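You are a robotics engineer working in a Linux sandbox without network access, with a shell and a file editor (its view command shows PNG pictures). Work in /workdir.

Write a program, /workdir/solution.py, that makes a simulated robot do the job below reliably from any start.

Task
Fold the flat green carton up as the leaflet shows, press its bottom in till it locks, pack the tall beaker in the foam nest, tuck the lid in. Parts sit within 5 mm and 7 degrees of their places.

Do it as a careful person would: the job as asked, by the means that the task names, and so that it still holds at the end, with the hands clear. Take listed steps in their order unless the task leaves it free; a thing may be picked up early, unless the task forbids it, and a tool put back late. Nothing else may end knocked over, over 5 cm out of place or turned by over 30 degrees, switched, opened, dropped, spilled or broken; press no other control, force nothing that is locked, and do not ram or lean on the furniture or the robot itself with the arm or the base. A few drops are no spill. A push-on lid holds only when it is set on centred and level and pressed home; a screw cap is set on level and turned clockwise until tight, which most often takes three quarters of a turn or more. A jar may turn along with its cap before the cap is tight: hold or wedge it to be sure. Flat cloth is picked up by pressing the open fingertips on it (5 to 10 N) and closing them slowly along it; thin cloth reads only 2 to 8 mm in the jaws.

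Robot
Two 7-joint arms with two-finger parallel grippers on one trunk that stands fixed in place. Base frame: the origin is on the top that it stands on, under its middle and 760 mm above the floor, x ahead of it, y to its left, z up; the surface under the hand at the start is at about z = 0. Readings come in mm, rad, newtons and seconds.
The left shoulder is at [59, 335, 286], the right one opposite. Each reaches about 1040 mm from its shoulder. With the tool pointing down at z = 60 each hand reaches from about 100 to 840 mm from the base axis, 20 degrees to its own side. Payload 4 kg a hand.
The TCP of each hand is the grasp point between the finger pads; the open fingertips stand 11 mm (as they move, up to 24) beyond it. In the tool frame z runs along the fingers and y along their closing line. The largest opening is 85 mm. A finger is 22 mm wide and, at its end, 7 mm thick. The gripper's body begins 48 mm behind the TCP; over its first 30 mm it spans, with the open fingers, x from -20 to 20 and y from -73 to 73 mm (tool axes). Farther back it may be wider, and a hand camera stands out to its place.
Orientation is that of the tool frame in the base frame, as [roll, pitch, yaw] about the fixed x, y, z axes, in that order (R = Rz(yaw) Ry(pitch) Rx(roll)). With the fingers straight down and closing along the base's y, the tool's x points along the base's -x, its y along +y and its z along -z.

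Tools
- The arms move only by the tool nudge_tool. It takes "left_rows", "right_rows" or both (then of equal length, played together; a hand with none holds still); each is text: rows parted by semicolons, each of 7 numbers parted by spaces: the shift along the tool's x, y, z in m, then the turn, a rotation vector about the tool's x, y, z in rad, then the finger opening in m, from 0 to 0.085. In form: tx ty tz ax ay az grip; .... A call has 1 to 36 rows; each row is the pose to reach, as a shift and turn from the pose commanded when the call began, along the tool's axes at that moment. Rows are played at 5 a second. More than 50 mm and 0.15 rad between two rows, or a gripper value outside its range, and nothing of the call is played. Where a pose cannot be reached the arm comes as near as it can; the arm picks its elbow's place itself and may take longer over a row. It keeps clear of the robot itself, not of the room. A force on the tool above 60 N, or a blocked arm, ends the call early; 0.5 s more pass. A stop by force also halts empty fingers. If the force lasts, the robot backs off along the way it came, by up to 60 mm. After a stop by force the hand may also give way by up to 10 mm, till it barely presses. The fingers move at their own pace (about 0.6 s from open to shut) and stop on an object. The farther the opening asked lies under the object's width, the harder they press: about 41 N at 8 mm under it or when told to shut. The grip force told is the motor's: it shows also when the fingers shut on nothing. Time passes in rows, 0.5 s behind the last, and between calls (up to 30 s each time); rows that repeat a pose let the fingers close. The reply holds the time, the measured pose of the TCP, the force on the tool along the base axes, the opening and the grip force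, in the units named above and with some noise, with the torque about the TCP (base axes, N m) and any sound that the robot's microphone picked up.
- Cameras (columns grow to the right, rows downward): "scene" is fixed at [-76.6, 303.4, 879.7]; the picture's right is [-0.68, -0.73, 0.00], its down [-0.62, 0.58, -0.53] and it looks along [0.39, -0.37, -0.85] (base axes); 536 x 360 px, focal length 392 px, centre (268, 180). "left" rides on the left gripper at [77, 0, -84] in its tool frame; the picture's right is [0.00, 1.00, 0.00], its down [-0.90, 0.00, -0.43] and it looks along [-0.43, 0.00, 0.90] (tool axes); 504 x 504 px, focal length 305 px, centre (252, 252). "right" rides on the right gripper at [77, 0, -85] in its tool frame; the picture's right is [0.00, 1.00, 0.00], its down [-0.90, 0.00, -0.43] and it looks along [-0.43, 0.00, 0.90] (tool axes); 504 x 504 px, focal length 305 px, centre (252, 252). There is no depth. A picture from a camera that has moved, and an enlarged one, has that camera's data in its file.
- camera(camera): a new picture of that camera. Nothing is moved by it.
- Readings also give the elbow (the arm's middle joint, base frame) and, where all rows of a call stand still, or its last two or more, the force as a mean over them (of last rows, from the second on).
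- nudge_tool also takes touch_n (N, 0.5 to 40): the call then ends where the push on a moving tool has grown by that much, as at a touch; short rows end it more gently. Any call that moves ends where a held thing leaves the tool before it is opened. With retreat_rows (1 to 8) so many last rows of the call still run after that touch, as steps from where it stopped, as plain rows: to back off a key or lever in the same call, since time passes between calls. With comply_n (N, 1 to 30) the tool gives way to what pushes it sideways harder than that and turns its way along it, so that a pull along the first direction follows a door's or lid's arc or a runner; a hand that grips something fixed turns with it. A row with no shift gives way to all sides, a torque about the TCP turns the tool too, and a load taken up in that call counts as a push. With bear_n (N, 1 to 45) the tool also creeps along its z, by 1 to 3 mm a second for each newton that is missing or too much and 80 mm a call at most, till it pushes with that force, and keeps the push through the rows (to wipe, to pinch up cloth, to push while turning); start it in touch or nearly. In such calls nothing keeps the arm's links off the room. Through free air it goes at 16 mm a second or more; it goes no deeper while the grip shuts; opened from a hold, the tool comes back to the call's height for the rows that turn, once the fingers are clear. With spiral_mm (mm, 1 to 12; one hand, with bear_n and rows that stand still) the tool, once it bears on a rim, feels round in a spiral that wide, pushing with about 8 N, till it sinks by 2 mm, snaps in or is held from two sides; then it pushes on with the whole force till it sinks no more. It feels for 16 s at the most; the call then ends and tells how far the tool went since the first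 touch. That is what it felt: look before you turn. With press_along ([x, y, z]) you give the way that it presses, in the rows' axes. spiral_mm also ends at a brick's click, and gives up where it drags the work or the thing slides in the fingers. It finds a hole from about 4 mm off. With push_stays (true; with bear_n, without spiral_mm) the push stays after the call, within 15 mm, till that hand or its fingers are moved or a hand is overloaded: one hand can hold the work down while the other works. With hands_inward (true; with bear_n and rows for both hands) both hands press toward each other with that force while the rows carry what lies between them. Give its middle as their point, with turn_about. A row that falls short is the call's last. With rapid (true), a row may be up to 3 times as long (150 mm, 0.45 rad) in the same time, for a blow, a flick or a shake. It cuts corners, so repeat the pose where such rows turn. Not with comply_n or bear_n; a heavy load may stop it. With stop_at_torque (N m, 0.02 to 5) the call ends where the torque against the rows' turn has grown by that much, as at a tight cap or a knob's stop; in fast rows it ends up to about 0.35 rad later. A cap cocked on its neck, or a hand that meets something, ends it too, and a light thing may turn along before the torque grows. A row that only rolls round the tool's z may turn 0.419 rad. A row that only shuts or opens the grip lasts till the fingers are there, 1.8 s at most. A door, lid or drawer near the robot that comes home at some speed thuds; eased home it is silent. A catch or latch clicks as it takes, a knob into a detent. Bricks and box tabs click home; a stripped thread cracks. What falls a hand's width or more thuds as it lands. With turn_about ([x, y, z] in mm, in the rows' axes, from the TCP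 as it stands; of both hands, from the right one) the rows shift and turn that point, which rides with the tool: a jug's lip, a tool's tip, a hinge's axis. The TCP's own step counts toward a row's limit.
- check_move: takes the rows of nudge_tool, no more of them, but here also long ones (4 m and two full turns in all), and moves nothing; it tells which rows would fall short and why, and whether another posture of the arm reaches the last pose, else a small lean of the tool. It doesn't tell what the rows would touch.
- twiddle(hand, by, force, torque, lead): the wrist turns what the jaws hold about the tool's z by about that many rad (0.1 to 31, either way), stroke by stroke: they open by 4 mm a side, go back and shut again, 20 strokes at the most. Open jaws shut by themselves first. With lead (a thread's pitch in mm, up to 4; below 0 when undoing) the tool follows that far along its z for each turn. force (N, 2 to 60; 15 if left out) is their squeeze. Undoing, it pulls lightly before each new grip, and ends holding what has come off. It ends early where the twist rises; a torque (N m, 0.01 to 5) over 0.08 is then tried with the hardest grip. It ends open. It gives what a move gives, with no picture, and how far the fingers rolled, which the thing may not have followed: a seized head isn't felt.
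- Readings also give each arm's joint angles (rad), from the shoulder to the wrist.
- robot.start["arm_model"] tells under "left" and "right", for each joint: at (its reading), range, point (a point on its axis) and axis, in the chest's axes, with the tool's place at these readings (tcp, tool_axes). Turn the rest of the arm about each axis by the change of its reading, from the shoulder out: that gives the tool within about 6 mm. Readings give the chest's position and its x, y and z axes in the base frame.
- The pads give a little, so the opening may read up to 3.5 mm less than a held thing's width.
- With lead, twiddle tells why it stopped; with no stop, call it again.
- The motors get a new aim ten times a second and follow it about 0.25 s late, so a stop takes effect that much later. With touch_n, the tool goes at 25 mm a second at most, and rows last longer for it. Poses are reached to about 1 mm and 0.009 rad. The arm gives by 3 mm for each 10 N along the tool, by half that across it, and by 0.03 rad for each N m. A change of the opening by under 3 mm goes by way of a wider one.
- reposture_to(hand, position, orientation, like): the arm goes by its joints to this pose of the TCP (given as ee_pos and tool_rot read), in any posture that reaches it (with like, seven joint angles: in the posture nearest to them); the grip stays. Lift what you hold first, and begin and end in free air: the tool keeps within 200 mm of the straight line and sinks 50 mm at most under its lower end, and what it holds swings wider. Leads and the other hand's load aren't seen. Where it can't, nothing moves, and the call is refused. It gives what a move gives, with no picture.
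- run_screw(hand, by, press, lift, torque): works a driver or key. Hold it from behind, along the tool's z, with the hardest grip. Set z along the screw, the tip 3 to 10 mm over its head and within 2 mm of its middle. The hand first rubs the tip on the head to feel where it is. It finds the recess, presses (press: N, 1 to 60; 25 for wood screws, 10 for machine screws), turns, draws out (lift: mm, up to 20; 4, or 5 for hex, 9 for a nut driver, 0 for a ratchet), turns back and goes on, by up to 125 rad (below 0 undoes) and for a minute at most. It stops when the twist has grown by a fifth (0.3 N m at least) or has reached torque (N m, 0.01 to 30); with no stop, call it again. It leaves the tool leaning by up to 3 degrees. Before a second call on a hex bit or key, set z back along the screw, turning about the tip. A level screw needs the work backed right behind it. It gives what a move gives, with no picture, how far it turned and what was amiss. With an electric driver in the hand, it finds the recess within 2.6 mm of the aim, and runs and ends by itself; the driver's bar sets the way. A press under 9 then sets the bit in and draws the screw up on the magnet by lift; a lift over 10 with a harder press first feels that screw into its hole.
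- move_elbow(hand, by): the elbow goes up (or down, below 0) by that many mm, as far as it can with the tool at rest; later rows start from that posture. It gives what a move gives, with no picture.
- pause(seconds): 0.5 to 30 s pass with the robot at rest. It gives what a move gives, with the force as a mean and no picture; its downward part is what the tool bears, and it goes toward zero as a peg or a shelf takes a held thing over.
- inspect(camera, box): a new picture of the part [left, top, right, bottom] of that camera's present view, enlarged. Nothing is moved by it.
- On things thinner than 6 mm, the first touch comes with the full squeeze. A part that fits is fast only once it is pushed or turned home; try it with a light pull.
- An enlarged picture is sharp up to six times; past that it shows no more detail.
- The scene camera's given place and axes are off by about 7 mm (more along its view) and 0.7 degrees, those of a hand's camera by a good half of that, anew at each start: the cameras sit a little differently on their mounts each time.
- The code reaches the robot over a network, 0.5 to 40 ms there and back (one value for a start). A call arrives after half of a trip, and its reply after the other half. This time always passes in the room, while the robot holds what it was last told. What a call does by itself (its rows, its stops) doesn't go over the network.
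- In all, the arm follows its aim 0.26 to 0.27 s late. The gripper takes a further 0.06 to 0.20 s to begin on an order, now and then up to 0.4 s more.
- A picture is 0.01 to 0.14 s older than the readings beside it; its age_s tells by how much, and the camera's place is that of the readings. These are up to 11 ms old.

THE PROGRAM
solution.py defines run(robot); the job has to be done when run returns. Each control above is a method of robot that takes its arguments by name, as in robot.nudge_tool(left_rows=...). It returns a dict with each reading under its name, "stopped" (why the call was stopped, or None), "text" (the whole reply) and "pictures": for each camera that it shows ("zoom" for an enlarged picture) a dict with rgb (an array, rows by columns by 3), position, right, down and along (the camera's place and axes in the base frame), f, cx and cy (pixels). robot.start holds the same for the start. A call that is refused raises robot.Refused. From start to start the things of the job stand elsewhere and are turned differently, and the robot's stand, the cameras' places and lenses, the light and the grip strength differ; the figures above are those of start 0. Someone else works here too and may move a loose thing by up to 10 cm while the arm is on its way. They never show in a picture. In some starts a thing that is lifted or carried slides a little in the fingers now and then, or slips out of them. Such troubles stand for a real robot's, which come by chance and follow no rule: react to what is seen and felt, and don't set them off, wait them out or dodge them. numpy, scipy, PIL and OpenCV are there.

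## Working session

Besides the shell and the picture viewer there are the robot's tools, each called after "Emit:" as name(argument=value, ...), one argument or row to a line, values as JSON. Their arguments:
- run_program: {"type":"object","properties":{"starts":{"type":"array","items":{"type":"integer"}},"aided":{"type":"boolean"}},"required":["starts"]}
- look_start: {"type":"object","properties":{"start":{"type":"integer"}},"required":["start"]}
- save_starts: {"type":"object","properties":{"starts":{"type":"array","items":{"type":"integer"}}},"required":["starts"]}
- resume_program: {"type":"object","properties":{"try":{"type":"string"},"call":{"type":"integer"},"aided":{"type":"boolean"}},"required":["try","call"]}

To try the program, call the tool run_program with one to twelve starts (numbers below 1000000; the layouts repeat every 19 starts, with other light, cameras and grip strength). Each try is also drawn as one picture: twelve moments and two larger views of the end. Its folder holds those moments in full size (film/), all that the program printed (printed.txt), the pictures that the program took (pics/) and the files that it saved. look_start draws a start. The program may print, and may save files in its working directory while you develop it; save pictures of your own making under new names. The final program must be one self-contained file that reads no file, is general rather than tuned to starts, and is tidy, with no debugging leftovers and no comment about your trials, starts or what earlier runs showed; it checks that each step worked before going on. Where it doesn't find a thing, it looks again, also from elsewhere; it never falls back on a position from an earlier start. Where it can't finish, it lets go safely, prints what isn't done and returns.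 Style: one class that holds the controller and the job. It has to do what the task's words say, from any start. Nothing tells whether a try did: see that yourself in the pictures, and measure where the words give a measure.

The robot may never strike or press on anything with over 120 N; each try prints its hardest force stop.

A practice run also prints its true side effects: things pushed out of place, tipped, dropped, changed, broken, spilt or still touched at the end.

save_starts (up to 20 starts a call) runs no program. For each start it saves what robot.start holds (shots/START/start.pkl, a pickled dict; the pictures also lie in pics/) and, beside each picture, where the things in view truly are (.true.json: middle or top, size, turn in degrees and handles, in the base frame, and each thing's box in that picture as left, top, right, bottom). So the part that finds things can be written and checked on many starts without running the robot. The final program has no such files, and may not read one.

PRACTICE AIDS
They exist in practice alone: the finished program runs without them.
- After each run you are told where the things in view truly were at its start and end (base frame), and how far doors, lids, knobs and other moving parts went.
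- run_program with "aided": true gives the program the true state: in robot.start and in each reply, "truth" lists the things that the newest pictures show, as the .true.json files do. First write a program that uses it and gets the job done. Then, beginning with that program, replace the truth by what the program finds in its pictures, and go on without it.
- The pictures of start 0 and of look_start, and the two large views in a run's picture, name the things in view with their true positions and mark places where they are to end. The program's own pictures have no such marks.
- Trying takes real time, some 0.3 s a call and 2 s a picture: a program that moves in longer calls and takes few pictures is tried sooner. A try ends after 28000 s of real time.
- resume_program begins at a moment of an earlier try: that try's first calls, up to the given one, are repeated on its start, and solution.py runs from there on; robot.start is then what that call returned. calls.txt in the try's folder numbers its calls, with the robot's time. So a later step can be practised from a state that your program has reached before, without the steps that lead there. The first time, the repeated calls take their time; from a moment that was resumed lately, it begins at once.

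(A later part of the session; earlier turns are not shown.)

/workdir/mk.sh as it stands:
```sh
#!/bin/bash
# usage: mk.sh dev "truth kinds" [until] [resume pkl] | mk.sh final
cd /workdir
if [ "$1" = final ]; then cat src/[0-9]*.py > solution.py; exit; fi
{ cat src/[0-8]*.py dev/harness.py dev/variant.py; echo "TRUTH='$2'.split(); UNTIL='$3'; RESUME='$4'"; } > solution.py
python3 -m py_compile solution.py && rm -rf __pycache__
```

```bash
cd /workdir; cat dev/harness.py dev/variant.py; cat src/20_sight.py; cat tmp/lg.sh tmp/ed.py
```

```text
import pickle, sys, time, traceback, copy
np.set_printoptions(precision=1, suppress=True, linewidth=200)
NAMES = {'side wall': 'tube', 'front wall': 'tube', 'other side wall': 'tube', 'notched bottom flap': 'notched',
         'first hooked bottom flap': 'hook1', 'second hooked bottom flap': 'hook2', 'bottom tongue flap': 'tongue',
         'first dust flap': 'dust1', 'second dust flap': 'dust2', 'lid': 'lid', 'tuck flap': 'tuck'}
def short(name):
    name = name[20:]
    for key, own in (('wall', 'tube'), ('notched', 'notched'), ('first hook', 'hook1'), ('second hook', 'hook2'), ('tongue', 'tongue'),
                     ('first dust', 'dust1'), ('second dust', 'dust2'), ('lid', 'lid'), ('tuck', 'tuck')):
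        if key in name: return own
LOG = None
def log(*a):
    LOG.write(' '.join(str(x) for x in a) + '\n'); LOG.flush()

class Counted:
    def __init__(s, robot, calls=0):
        s.robot, s.start, s.calls, s.Refused = robot, robot.start, calls, robot.Refused
        s.truth = robot.start.get('truth'); s.seen = {}
    def __getattr__(s, name):
        def call(**kw):
            s.calls += 1
            r = getattr(s.robot, name)(**kw)
            if 'truth' in r: s.truth = r['truth']
            if name not in ('camera', 'inspect'):
                extra = [l[:150] for l in r['text'].split('\n') if not l.startswith(('left', 'right', 't:', 'chest'))]
                if extra or name == 'reposture_to': log('      call', s.calls, name, extra)
            return r
        return call

class Dev(Packer):
    TRUTH = set()
    def thing(s, name):
        return next((t for t in s.robot.truth or [] if t['name'] == name), None)
    def true_angles(s):
        return {short(t['name']): t['now'] for t in s.robot.truth or [] if t['name'].startswith('green beaker carton ')}
    def true_carton(s):
        b, f, n = (s.thing('green beaker carton' + k) for k in ('', ' front wall', ' notched bottom flap'))
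        if b and b['tilt'] <= 1 and b['centre'][2] < 3:
            return shift(b['centre'][:2], 0) @ spin(Z * b['yaw']) @ shift(96.8, 0, 8)
        if b and b['tilt'] >= 86 and b['centre'][2] < 66:
            a = s.true_angles().get('tube', 90)
            return shift(b['centre']) @ spin(Z * b['yaw']) @ spin(X * 90) @ shift(1 + 99 * cos(a), 0, 99 * sin(a))
        if f and n:
            v = unit(f['axis']); return shift(f['centre']) @ aimed(np.cross(n['axis'], v), v)
    def note(s, tag):
        if not s.robot.truth: return
        b = s.thing('green beaker carton'); f = s.thing('green beaker carton front wall')
        log('   ', tag, 'c%d t%.0f' % (s.robot.calls, s.reading['t']), ' '.join('%s=%.0f' % kv for kv in sorted(s.true_angles().items()) if abs(kv[1]) > 2),
            b and (b['centre'], b['yaw'], b['tilt']), 'F', s.force('left'), s.force('right'), 'op', s.opening('left'), s.opening('right'),
            *[(k[5:], t['centre'], t['tilt']) for k in ('foam nest', 'tall beaker') for t in [s.thing(k)] if t and k[5:] in tag])
    def record(s, kind, views, *args, **kw):
        if not hasattr(s, 'count'): s.count = 0
        slim = [{k: (cv2.imencode('.png', x)[1] if k == 'rgb' else x) for k, x in vars(v).items() if k not in ('green', 'blue', 'light', 'clear')} for v in views]
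        state = {k: copy.deepcopy(getattr(s, k)) for k in ('carton', 'nest', 'beaker', 'correction', 'table_colour', 'aim', 'grip')}
        pickle.dump(dict(kind=kind, views=slim, args=args, kw=kw, state=state, truth=s.truths if kind == 'things' else s.robot.truth, step=s.step, pose=s.true_carton(), angles=s.true_angles()),
                    open('see_%03d_%s.pkl' % (s.robot.calls, kind), 'wb'))
    def look(s, hand):
        view = Packer.look(s, hand)
        s.truths = getattr(s, 'truths', []) + list(s.robot.truth or [])
        return view
    def find_things(s, views):
        s.record('things', views)
        if 'things' not in s.TRUTH: return s.compare('things', Packer.find_things, views)
        s.robot.truth = s.truths[::-1]
        s.carton = SimpleNamespace(pose=s.true_carton(), angles=dict(tube=4, notched=0, hook1=0, hook2=0, tongue=0, dust1=0, dust2=0, lid=0, tuck=0))
        s.nest = s.true_nest(); s.beaker = s.true_beaker()
    def true_nest(s):
        t = s.thing('foam nest'); return t and shift(t['centre']) @ spin(Z * t['yaw'])
    def true_beaker(s):
        t = s.thing('tall beaker'); return t and shift(t['centre']) @ spin(Y * t['tilt'])
    def compare(s, kind, method, views, *a, **kw):
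        t = time.process_time()
        try: return method(s, views, *a, **kw)
        finally:
            if kind == 'things': s.robot.truth = s.truths[::-1]
            out = []
            if kind in ('things', 'carton') and s.carton is not None and s.true_carton() is not None:
                d = inverse(s.true_carton()) @ s.carton.pose
                out += ['carton', d[:3, 3], turn_of(d), ' '.join('%s=%.0f(%.0f)' % (k, s.carton.angles[k], v) for k, v in sorted(s.true_angles().items()) if abs(v - s.carton.angles[k]) > 5)]
            if kind in ('things', 'nest') and s.nest is not None and s.true_nest() is not None:
                out += ['nest', (s.nest - s.true_nest())[:3, 3], round((heading(s.nest[:3, 0]) - heading(s.true_nest()[:3, 0]) + 90) % 180 - 90, 1)]
            if kind in ('things', 'beaker') and s.beaker is not None and s.true_beaker() is not None:
                out += ['beaker', (s.beaker - s.true_beaker())[:3, 3], round(angle_between(s.beaker[:3, 2], Z)), s.thing('tall beaker')['tilt']]
            log('    see c%d' % s.robot.calls, kind, a, kw or '', 'err', *out, '%.1fs' % (time.process_time() - t))
    def see_carton(s, views, *a, **kw):
        s.record('carton', views, *a, **kw)
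        if 'carton' not in s.TRUTH: return s.compare('carton', Packer.see_carton, views, *a, **kw)
        pose = s.true_carton()
        if pose is None: s.note('see: NO TRUTH'); return
        d = inverse(s.carton.pose) @ pose
        s.carton.pose = pose; s.carton.angles.update(s.true_angles()); s.note('see %s %s %s' % (a[0], d[:3, 3].round(), turn_of(d).round()))
    def see_nest(s, views, *a, **kw):
        s.record('nest', views, *a, **kw)
        if 'nest' not in s.TRUTH: return s.compare('nest', Packer.see_nest, views, *a, **kw)
        pose = s.true_nest()
        if pose is None: s.note('nest: NO TRUTH'); return
        if pose[:3, 0] @ s.nest[:3, 0] < 0: pose = pose @ spin(Z * 180)
        s.note('see nest %s' % (pose - s.nest)[:3, 3].round()); s.nest = pose
    def see_beaker(s, views, *a, **kw):
        s.record('beaker', views, *a, **kw)
        if 'beaker' not in s.TRUTH: return s.compare('beaker', Packer.see_beaker, views, *a, **kw)
        pose = s.true_beaker()
        if pose is None: s.note('beaker: NO TRUTH'); return
        s.note('see beaker %s' % (pose - s.beaker)[:3, 3].round()); s.beaker = pose
    def plan_pick(s, ways):
        out = Packer.plan_pick(s, ways); log('    plan', out); return out
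    def checkpoint(s, name):
        s.step = name
        pickle.dump({k: v for k, v in vars(s).items() if k not in ('robot', 'truths')} | dict(calls=s.robot.calls, truth=s.robot.truth), open('ckpt_%s.pkl' % name, 'wb'))
        log(name, 'call', s.robot.calls, 't', s.reading['t'])

def run(robot):
    global LOG
    LOG = open('log.txt', 'w')
    Dev.TRUTH = set(TRUTH)
    if RESUME:
        state = pickle.load(open('/workdir/runs/' + RESUME, 'rb'))
        p = Dev.__new__(Dev); p.robot = Counted(robot, state.pop('calls')); p.robot.truth = state.pop('truth'); vars(p).update(state)
        if 't' in robot.start and 'left_ee_pos' in robot.start: p.reading = robot.start
        steps = p.STEPS[p.STEPS.index(p.step):]
    else:
        p = Dev(Counted(robot)); steps = p.STEPS
    variant(p)
    for name in steps:
        p.checkpoint(name)
        if name == UNTIL: break
        try: getattr(p, name)()
        except Exception as e:
            log(traceback.format_exc() if not isinstance(e, Setback) else 'SETBACK %s' % e); p.note('fail nest beaker'); print(name, repr(e)[:200]); break
    p.note('end nest beaker')
def variant(p):
    def crease(self=p):
        for hold in (0.5, 10, 30):
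            lid = 90 - self.carton.angles['lid']; tool = lid - self.carton.angles['tuck']
            self.travel('left', *self.at_crease(lid, tool, 45, 30), height=260)
            self.move('left', self.at_crease(lid, tool, 7, 30), speed=10)
            self.move('left', 0, 0, 0); self.note('pinch')
            arc = [self.at_crease(lid + (150 - lid) * part, tool + (6 - tool) * part, 7, 0) for part in np.linspace(0, 1, 12)]
            self.move('left', *arc, speed=15); self.note('bent')
            self.reading = self.robot.pause(seconds=hold); self.note('held')
            self.move('left', self.at_crease(140, 15, 7, 0), self.at_crease(128, 30, 7, 0), speed=10); self.note('back')
            self.move('left', self.at_crease(128, 30, 7, 30), self.at_crease(128, 30, 70, 30), speed=15); self.note('out')
            self.see_carton([self.look('left')], 'standing')
    p.crease_tuck = crease

    # ------------------------------------------------------------------ pictures

    def look(self, hand):
        """A new picture of a hand's camera."""
        picture = self.robot.camera(camera=hand)['pictures'][hand]
        given = shift(picture['position']) @ aimed(picture['along'], np.array(picture['down'], float))
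        view = SimpleNamespace(hand=hand, rgb=np.asarray(picture['rgb']), given=given, focal=picture['f'],
                               centre=np.array([picture['cx'], picture['cy']]) - 0.5, opening=self.opening(hand),
                               other=self.measured(HANDS[hand == 'left']))
        return self.develop(view) if hand in self.table_colour else view

    def develop(self, view):
        """Adds the corrected pose, the colour channels and the part that the own fingers leave free."""
        view.pose = view.given @ self.correction[view.hand]
        logs = np.log(np.float32(view.rgb) / np.float32(self.table_colour[view.hand]) + 0.08)
        view.green = logs @ np.float32([-0.75, 1, -0.25])
        view.blue = logs @ np.float32([-0.5, -0.5, 1])
        view.light = logs.mean(2)
        own = SimpleNamespace(pose=self.MOUNT @ self.correction[view.hand], focal=view.focal, centre=view.centre)
        view.clear = np.ones(view.light.shape, np.float32)
        half, tip = view.opening / 2, tip_reach(view.opening)
        for side in (-1, 1):
            for part in (((12, half - 1, half + 9, tip + 1), (12, half - 1, half + 15, tip - 32)),
                         ((20, half - 2, half + 24, tip - 36), (20, 0, half / 2 + 60, -58))):
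                corners = [(x, side * y, z) for width, inner, outer, z in part
                           for x in (-width, width) for y in (inner, outer)]
                cv2.fillConvexPoly(view.clear, cv2.convexHull(np.int32(project(own, np.array(corners)))), 0)
        return view

    @staticmethod
    def triangulate(views, poses, tracks):
        """The points that the tracks of pixels show, and the pixel errors that are left."""
        cameras = [SimpleNamespace(pose=pose, focal=view.focal, centre=view.centre) for view, pose in zip(views, poses)]
        ways = np.stack([unit(rays(camera, np.nan_to_num(tracks[:, k]))) for k, camera in enumerate(cameras)], 1)
        across = (np.eye(3) - ways[..., None] * ways[..., None, :]) * ~np.isnan(tracks[..., :1, None])
        sums = np.einsum('nvij,vj->ni', across, [pose[:3, 3] for pose in poses])
        points = np.linalg.solve(across.sum(1) + 1e-9 * np.eye(3), sums[..., None])[..., 0]
        return points, np.nan_to_num(np.stack([project(camera, points) for camera in cameras], 1) - tracks)

    def match(self, views):
        """Pixels of the same features in several views, NaN where a view lacks one."""
        finder, features, groups = cv2.SIFT_create(1500, contrastThreshold=0.015), [], []
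        for view in views:
            keys, marks = finder.detectAndCompute(cv2.cvtColor(view.rgb, cv2.COLOR_RGB2GRAY), np.uint8(view.clear))
            features.append((np.array([key.pt for key in keys]) - 0.25, np.sqrt(marks / marks.sum(1, keepdims=True))))
        for i, j in itertools.combinations(range(len(views)), 2):
            likeness = features[i][1] @ features[j][1].T
            partner, gap = likeness.argmax(1), 1 - np.sort(likeness, 1)[:, -2:]
            kept = np.flatnonzero((likeness.argmax(0)[partner] == np.arange(len(partner)))
                                  & (gap[:, 1] < 0.72 * gap[:, 0]))
            pairs = np.stack([features[i][0][kept], features[j][0][partner[kept]]], 1)
            points, errors = self.triangulate((views[i], views[j]), (views[i].given, views[j].given), pairs)
            for k in kept[(abs(errors).max((1, 2), initial=0) < 8) & (abs(points[:, 2] - 90) < 170)]:
                new = {(i, k), (j, partner[k])}
                groups = [group for group in groups if not group & new] + [
                    new.union(*(group for group in groups if group & new))]
        tracks = np.full((len(groups), len(views), 2), np.nan)
        for track, group in zip(tracks, groups):
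            for i, k in group:
                track[i] = features[i][0][k]
        return tracks

    def calibrate(self, views):
        """Finds how a camera sits on its mount: features must meet in space, the open pads lie on their edges."""
        tracks = self.match(views)
        seen = ~np.isnan(tracks[..., 0])

        def change(x):
            return shift(x[:3]) @ spin(x[3:6] / 5)

        def feature_errors(x):
            poses = [view.given @ change(x) @ change(own) for view, own in zip(views, x[6:].reshape(-1, 6))]
            return np.r_[self.triangulate(views, poses, tracks)[1][seen].ravel(), 0.05 * x[:6], 2 * x[6:]]

        def pad_pixels(x, points):
            own = SimpleNamespace(pose=self.MOUNT @ change(x), focal=views[0].focal, centre=views[0].centre)
            return project(own, points)

        edges = [((-11, side * 42.65, z), Z, (-1, -side, 0)) for side in (-1, 1) for z in np.linspace(-18, 3, 10)]
        edges += [((x, side * 42.65, 11), X, (0, -side, 1)) for side in (-1, 1) for x in np.linspace(-7, 7, 10)]
        points, along, outward = (np.array(part, float) for part in zip(*edges))
        darkness = -np.mean([view.light for view in views], 0)
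        x = least_squares(feature_errors, np.zeros(6 + 6 * len(views)), loss='cauchy', max_nfev=15).x
        for reach in (7, 3, 2):
            pixels = pad_pixels(x, points)
            normals = edge_normals(pixels, pad_pixels(x, points + along), pad_pixels(x, points + outward))
            offset, drop = find_edges(darkness, pixels, normals, reach)
            x = least_squares(lambda x: np.r_[feature_errors(x), (drop > 0.1) * (
                ((pad_pixels(x, points) - pixels) * normals).sum(1) - offset)],
                x, loss='cauchy', f_scale=reach / 5, max_nfev=15).x
        self.correction[views[0].hand] = change(x)

    def balance(self, views):
        """Takes the commonest colour in front of the robot, the table's, as this camera's grey."""
        colours = []
        for view in views:
            pixels = project(SimpleNamespace(pose=view.given, focal=view.focal, centre=view.centre), self.TABLE)
            shown = (pixels > 1).all(-1) & (pixels < [502, 290]).all(-1)
            colours.append(sample(np.float32(view.rgb), pixels)[shown])
        logs = np.log(np.vstack(colours) + 2)
        mode = np.median(logs, 0)
        for width in (0.15, 0.08, 0.05, 0.03):
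            apart = logs - mode
            level = apart.mean(1, keepdims=True)
            weight = np.exp(-((apart - level) ** 2).sum(1) / width ** 2 - (level[:, 0] / 0.3) ** 2)
            mode = weight @ logs / weight.sum()
        self.table_colour[views[0].hand] = np.exp(mode) - 2

    def free_table(self, views):
        """For each cell of TABLE how far it is from the nearest one that is not bare table or under the flat carton."""
        bare, board, shown = 0, 0, 0
        for view in views:
            pixels = project(view, self.TABLE)
            green, blue, light = (sample(cv2.blur(own, (5, 5)), pixels) for own in (view.green, view.blue, view.light))
            clear = sample(view.clear, pixels) > 0.99
            bare += clear & (np.hypot(green, blue) < 0.075) & (light > -0.9) & (light < 0.42)
            board += clear & (abs(green + 0.05) < 0.1) & (blue < -0.22) & (light > 0)
            shown += clear
        bare, board = ((votes > 0.34 * shown) & (votes >= np.minimum(shown, 2)) for votes in (bare, board))
        if self.carton is not None and self.carton.pose[2, 2] > 0.9:
            local = carried(inverse(self.carton.pose), self.TABLE)
            bare |= inside(self.FOOTPRINT * 1.04, local[..., :2])
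        return 5 * sum(cv2.distanceTransform(cv2.morphologyEx(np.uint8(cells), cv2.MORPH_CLOSE, np.ones((3, 3))),
                                             cv2.DIST_L2, 5) for cells in (bare, board))

    def room(self, free, points):
        """How much bare table there is round these points."""
        return sample(free, (points[..., 1::-1] - self.TABLE[0, 0, 1::-1]) / 5)
#!/bin/bash
# lg.sh run from to : compact log
sed -n "/^${2:-survey}/,/^${3:-zzz}/p" /workdir/runs/$1/log.txt | sed -E 's/ +/ /g; s/\[ /[/g; s/\.0([],) ])/\1/g; s/\. / /g; s/\.\]/]/g; s/notched/n/; s/hook/h/g; s/tongue/tg/; s/dust/d/g; s/the commanded pose.*//; s/stopped in row/row/' | cut -c1-${4:-210}
def sub(name, *pairs):
    f='/workdir/src/'+name; s=open(f).read()
    for a,b in zip(pairs[::2],pairs[1::2]):
        assert a in s, (name,a[:60])
        s=s.replace(a,b)
    open(f,'w').write(s)
def method(name, title, text):
    import re
    f='/workdir/src/'+name; s=open(f).read()
    m=re.search(r'(    @staticmethod\n)?    def %s\(.*?(?=\n    def |\n    @|\n    # ---|\Z)'%title, s, re.S); assert m, title
    open(f,'w').write(s[:m.start()]+text.strip('\n')+'\n'+s[m.end():])
```

```bash
cd /workdir; sed -i "s/if k not in ('robot', 'truths')}/if k not in ('robot', 'truths') and not callable(v)}/" dev/harness.py; ./mk.sh dev "things carton nest beaker" close_lid 032_start0/ckpt_crease_tuck.pkl; grep -n "callable" dev/harness.py | cut -c1-120; ls runs | tail -5
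```

```text
111:        pickle.dump({k: v for k, v in vars(s).items() if k not in ('robot', 'truths') and not callable(v)} | dict(ca
031_start5
032_start0
032_start4
032_start5
033_start0
```

Emit:
resume_program(
  try="032_start0",
  call=145,
  aided=true,
)

```text
start 0: the program ran to its end; ended at 319 s after 24 calls; force stops 0; side effects: none; picture: runs/034_start0/film.png
truly, at the start (base frame, mm): green beaker carton middle [248.0, 69.0, 0.0], turned 44.0 degrees; foam nest middle [198.0, -94.0, 32.0], turned -68.0 degrees; tall beaker middle [344.0, -71.0, 54.0], turned -138.0 degrees; tuck flap middle [557.0, 163.0, 235.0], turned to 63.0 degrees (shut 90.0, open 0.0); front wall middle [561.0, 163.0, 178.0], turned to 89.9 degrees (shut 0.0, open 90.0); lid middle [610.0, 163.0, 242.0], turned to 87.2 degrees (shut 90.0, open -15.0); other side wall middle [611.0, 217.0, 180.0], turned to 89.9 degrees (shut 0.0, open 90.0); tuck flap middle [563.0, 167.0, 111.0], turned to 58.0 degrees (shut 90.0, open 0.0); notched bottom flap middle [591.0, 163.0, 122.0], turned to 89.9 degrees (shut 90.0, open 0.0); tuck flap middle [570.0, 285.0, 133.0], turned to 86.0 degrees (shut 90.0, open 0.0); second dust flap middle [613.0, 81.0, 242.0], turned to 80.0 degrees (shut 90.0, open 0.0); other side wall middle [616.0, 101.0, 179.0], turned to 89.9 degrees (shut 0.0, open 90.0); first dust flap middle [614.0, -106.0, 242.0], turned to 80.0 degrees (shut 90.0, open 0.0); tuck flap middle [572.0, -71.0, 270.0], turned to 78.0 degrees (shut 90.0, open 0.0); tuck flap middle [570.0, 46.0, 267.0], turned to 87.0 degrees (shut 90.0, open 0.0); lid middle [617.0, 167.0, 120.0], turned to 90.1 degrees (shut 90.0, open -15.0)
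truly, at the end (base frame, mm): green beaker carton middle [391.0, 160.0, 60.0], turned 179.0 degrees; foam nest middle [392.0, 207.0, 27.0], turned -1.0 degrees; tall beaker middle [394.0, 205.0, 61.0], turned -169.0 degrees; green beaker carton tuck flap middle [390.0, 109.0, 205.0], turned to 84.5 degrees (shut 90.0, open 0.0); green beaker carton lid middle [391.0, 131.0, 159.0], turned to -36.3 degrees (shut 90.0, open 0.0); green beaker carton second dust flap middle [446.0, 212.0, 139.0], turned to -1.4 degrees (shut 90.0, open 0.0); green beaker carton first dust flap middle [329.0, 213.0, 137.0], turned to -21.8 degrees (shut 90.0, open 0.0); tuck flap middle [557.0, 163.0, 235.0], turned to 63.0 degrees (shut 90.0, open 0.0); front wall middle [561.0, 163.0, 178.0], turned to 89.9 degrees (shut 0.0, open 90.0); green beaker carton side wall middle [336.0, 210.0, 59.0], turned to 89.0 degrees (shut 90.0, open 4.0); green beaker carton other side wall middle [445.0, 209.0, 59.0], turned to 89.0 degrees (shut 90.0, open 4.0); green beaker carton front wall middle [391.0, 259.0, 58.0], turned to 89.0 degrees (shut 90.0, open 4.0); tuck flap middle [563.0, 167.0, 111.0], turned to 58.0 degrees (shut 90.0, open 0.0); lid middle [610.0, 163.0, 242.0], turned to 87.2 degrees (shut 90.0, open -15.0); tuck flap middle [570.0, 46.0, 267.0], turned to 87.0 degrees (shut 90.0, open 0.0); front wall middle [566.0, 46.0, 178.0], turned to 89.9 degrees (shut 0.0, open 90.0)
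truly, parts that move: tuck flap turns from 90 (shut) to 0 (open) degrees: 63 at the start, 63 to 63 on the way, 63 at the end; front wall turns from 0 (shut) to 90 (open) degrees: 89.9 at the start, 89.9 to 89.9 on the way, 89.9 at the end; lid turns from 90 (shut) to -15 (open) degrees: 87.2 at the start, 87.2 to 87.2 on the way, 87.2 at the end; other side wall turns from 0 (shut) to 90 (open) degrees: 89.9 at the start, 89.9 to 89.9 on the way, 89.9 at the end; tuck flap turns from 90 (shut) to 0 (open) degrees: 58 at the start, 58 to 58 on the way, 58 at the end; notched bottom flap turns from 90 (shut) to 0 (open) degrees: 89.9 at the start, 89.9 to 89.9 on the way, 89.9 at the end; tuck flap turns from 90 (shut) to 0 (open) degrees: 86 at the start, 86 to 86 on the way, 86 at the end; second dust flap turns from 90 (shut) to 0 (open) degrees: 80 at the start, 80 to 80 on the way, 80 at the end
```

```bash
cd /workdir; tmp/lg.sh 034_start0 crease_tuck zzz 170 | sed -E 's/ n=[0-9]+ tg=[0-9]+//; s/h1=[0-9]+ h2=[0-9]+ //; s/tube=[0-9]+ //'
```

```text
crease_tuck call 145 t 241.9
 pinch c148 t248 d1=-22 ([392, 164, 60], 179, 90) F [-0.3 0.1 0.1] [-0.1 0 -0.1] op 0.8 84.8
 bent c149 t251 d1=-22 lid=-57 n=90 tuck=141 ([394, 163, 60], 179, 89) F [0.5 0.1 4.8] [0.1 -0.1 -0.2] op 0.8 84.8
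 held c150 t252 d1=-22 lid=-57 n=90 tuck=141 ([394, 163, 60], 179, 89) F [-0 0.3 5.2] [0 0.1 0.1] op 0.8 84.8
 back c151 t254 d1=-22 lid=-36 tuck=97 ([391, 163, 60], 179, 90) F [0.5 -1.7 1.6] [0.1 0.1 -0.2] op 0.8 84.8
 out c152 t256 d1=-22 lid=-32 tuck=76 ([391, 163, 60], 179, 90) F [0.2 0.3 0.4] [-1.3 0.1 0.5] op 29.9 84.8
 see standing [1 0 -1] [0 0 0] c153 t256 d1=-22 lid=-32 tuck=76 ([391, 163, 60], 179, 90) F [0.2 0.3 0.4] [-1.3 0.1 0.5] op 29.9 84.8
 pinch c156 t260 d1=-22 lid=-31 tuck=74 ([391, 159, 60], 179, 90) F [-0.3 -0 -0.1] [0.1 -0.1 0.3] op 0.7 84.8
 bent c157 t263 d1=-22 lid=-58 tuck=142 ([392, 161, 60], 179, 89) F [0.3 0.5 3.1] [0 0.9 0 ] op 0.7 84.8
 held c158 t274 d1=-22 lid=-58 tuck=141 ([392, 161, 60], 179, 89) F [0.3 0.5 3 ] [0.1 0.1 -0 ] op 0.7 84.8
 back c159 t276 d1=-22 lid=-38 tuck=97 ([391, 162, 60], 179, 90) F [-0.2 -0.1 0.1] [-0.2 0.5 -0.3] op 0.7 84.8
 out c160 t278 d1=-22 lid=-37 tuck=84 ([391, 162, 60], 179, 90) F [0.2 0.8 0.4] [-0.4 0.6 -0.8] op 30.3 84.8
 see standing [-0 0 -1] [0 0 0] c161 t278 d1=-22 lid=-37 tuck=84 ([391, 162, 60], 179, 90) F [0.2 0.8 0.4] [-0.4 0.6 -0.8] op 30.3 84.8
 pinch c164 t282 d1=-22 lid=-36 tuck=84 ([391, 159, 60], 179, 90) F [-0.3 -0.1 -0 ] [0.1 -0.1 0.2] op 0.9 84.8
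 bent c165 t285 d1=-22 lid=-57 tuck=140 ([392, 160, 60], 179, 90) F [0.4 1.2 6.5] [0.1 -0.8 0.3] op 0.9 84.8
 held c166 t315 d1=-22 lid=-57 tuck=139 ([391, 160, 60], 179, 90) F [0.2 0.3 5.9] [-0 0 0] op 0.9 84.8
 back c167 t317 d1=-22 lid=-36 tuck=96 ([391, 160, 60], 179, 90) F [-0.3 0.7 0.4] [0.2 0.3 0.1] op 0.9 84.8
 out c168 t319 d1=-22 lid=-36 tuck=84 ([391, 160, 60], 179, 90) F [-0.8 -0.1 0.7] [0 0.1 0 ] op 30.1 84.8
 see standing [-0 0 -2] [0 0 0] c169 t319 d1=-22 lid=-36 tuck=84 ([391, 160, 60], 179, 90) F [-0.8 -0.1 0.7] [0 0.1 0 ] op 30.1 84.8
close_lid call 169 t 319.1
 end nest beaker c169 t319 d1=-22 lid=-36 tuck=84 ([391, 160, 60], 179, 90) F [-0.8 -0.1 0.7] [0 0.1 0 ] op 30.1 84.8 ('nest', [392, 207, 27], 2) ('beaker', [394,
```

```bash
cd /workdir; tmp/lg.sh 032_start0 open_tube stand_box 190 | head -24; tmp/lg.sh 032_start4 stand_box pack_nest 220
```

```text
open_tube call 33 t 45.7
 see held [3 -6 15] [13 0 -0] c40 t56 lid=-7 n=8 tube=10 ([511, -54, 412], 175, 14) F [-0.1 -0.2 -0.6] [0.2 -0.1 0.1] op 26.2 69.6
 in c45 t62 lid=-3 n=9 tube=10 ([511, -54, 411], 175, 13) F [0 0.9 -0.9] [-0.6 0.4 0.7] op 26.2 24.2
 level c46 t64 d1=-20 lid=-3 n=10 tube=8 ([515, -46, 411], 176, 12) F [0.6 11.5 -1.8] [-1.2 -10.7 1.4] op 26.2 4.3
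 30 c47 t67 d1=-22 lid=-2 n=15 tube=44 ([467, -59, 355], 169, 9) F [-4.9 0.4 -1.8] [4.1 0.5 0.3] op 26.4 5.6
 shut c49 t70 d1=-22 lid=-2 n=12 tube=60 ([451, -62, 346], 170, 12) F [-4.5 0.9 -2.9] [4.6 -0.1 2.5] op 26.7 0.9
fold_bottom call 51 t 73.5
 see held [13 -4 -1] [0 -1 -5] c56 t81 d1=-22 lid=-2 n=9 tube=60 ([448, -64, 344], 170, 13) F [0.1 -0 -0.1] [-0 0.2 0.2] op 0.2 0.9
 n c58 t87 d1=-21 h1=-8 lid=-2 notched=172 tube=82 ([416, -59, 335], 170, 12) F [0.6 1.1 -0.7] [-0.3 -1.1 3.5] op 0.2 0.9
 see held [0 0 0] [0 1 -0] c62 t92 d1=-21 h1=-8 lid=-2 n=172 tube=80 ([417, -61, 333], 170, 13) F [-0.3 0.2 -0 ] [-0 0.1 -0.1] op 0.2 0.9
 h c64 t99 d1=-21 h1=156 lid=-2 n=120 tube=91 ([398, -58, 331], 170, 13) F [0.3 0 -0.2] [-0.4 -0.1 -0.1] op 0.2 0.9
 h c67 t108 d1=-21 h1=80 h2=167 lid=-2 n=120 tube=89 ([403, -59, 331], 170, 13) F [-0.1 0.2 -0.4] [0.1 -0.2 0.2] op 0.2 0.9
 see held [0 -0 -1] [-0 0 0] c71 t112 d1=-21 h1=72 h2=86 lid=-2 n=107 tube=89 ([402, -59, 331], 170, 13) F [0.1 0.1 -0.1] [0.3 0 0.2] op 0.2 0.9
 t30 c73 t117 d1=-21 h1=74 h2=86 lid=-2 n=107 tg=18 tube=88 ([404, -58, 335], 170, 12) F [1.7 4 -7.8] [-1 -3.1 7.2] op 0.2 0.9
 t c75 t121 d1=-21 h1=116 h2=115 lid=-2 n=120 tg=111 tube=89 ([402, -60, 332], 170, 13) F [-0.1 0.4 0 ] [0 -0.6 0.4] op 0.2 0.9
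 see held [-0 0 0] [-0 0 0] c79 t125 d1=-21 h1=109 h2=110 lid=-2 n=112 tg=106 tube=89 ([402, -59, 331], 170, 13) F [-0.1 -0 -0.2] [0 -0.1 -0.3] op 0.2 0.9
stand_box call 79 t 124.9
stand_box call 77 t 121.0
 call 85 nudge_tool ["row 8 (right hand): the force on the tool changed by as much as was asked; 
 down c86 t151 d1=-6 h1=90 h2=90 n=102 tg=90 tube=89 ([387, 104, 60], -179, 90) F [-0.1 -0.1 -0.2] [-0.1 0.4 0.6] op 85.4 0.6
SETBACK the right hand was stopped: a row fell short
 fail nest beaker c89 t156 d1=-6 n=102 tube=89 ([385, 107, 60], 177, 90) F [0.1 -0.1 -0.2] [0.1 0.2 0.1] op 85.4 12 ('nest', [189, -110, 32], 0) ('beaker', [320, -261, 29], 89)
 end nest beaker c89 t156 d1=-6 n=102 tube=89 ([385, 107, 60], 177, 90) F [0.1 -0.1 -0.2] [0.1 0.2 0.1] op 85.4 12 ('nest', [189, -110, 32], 0) ('beaker', [320, -261, 29], 89)
```

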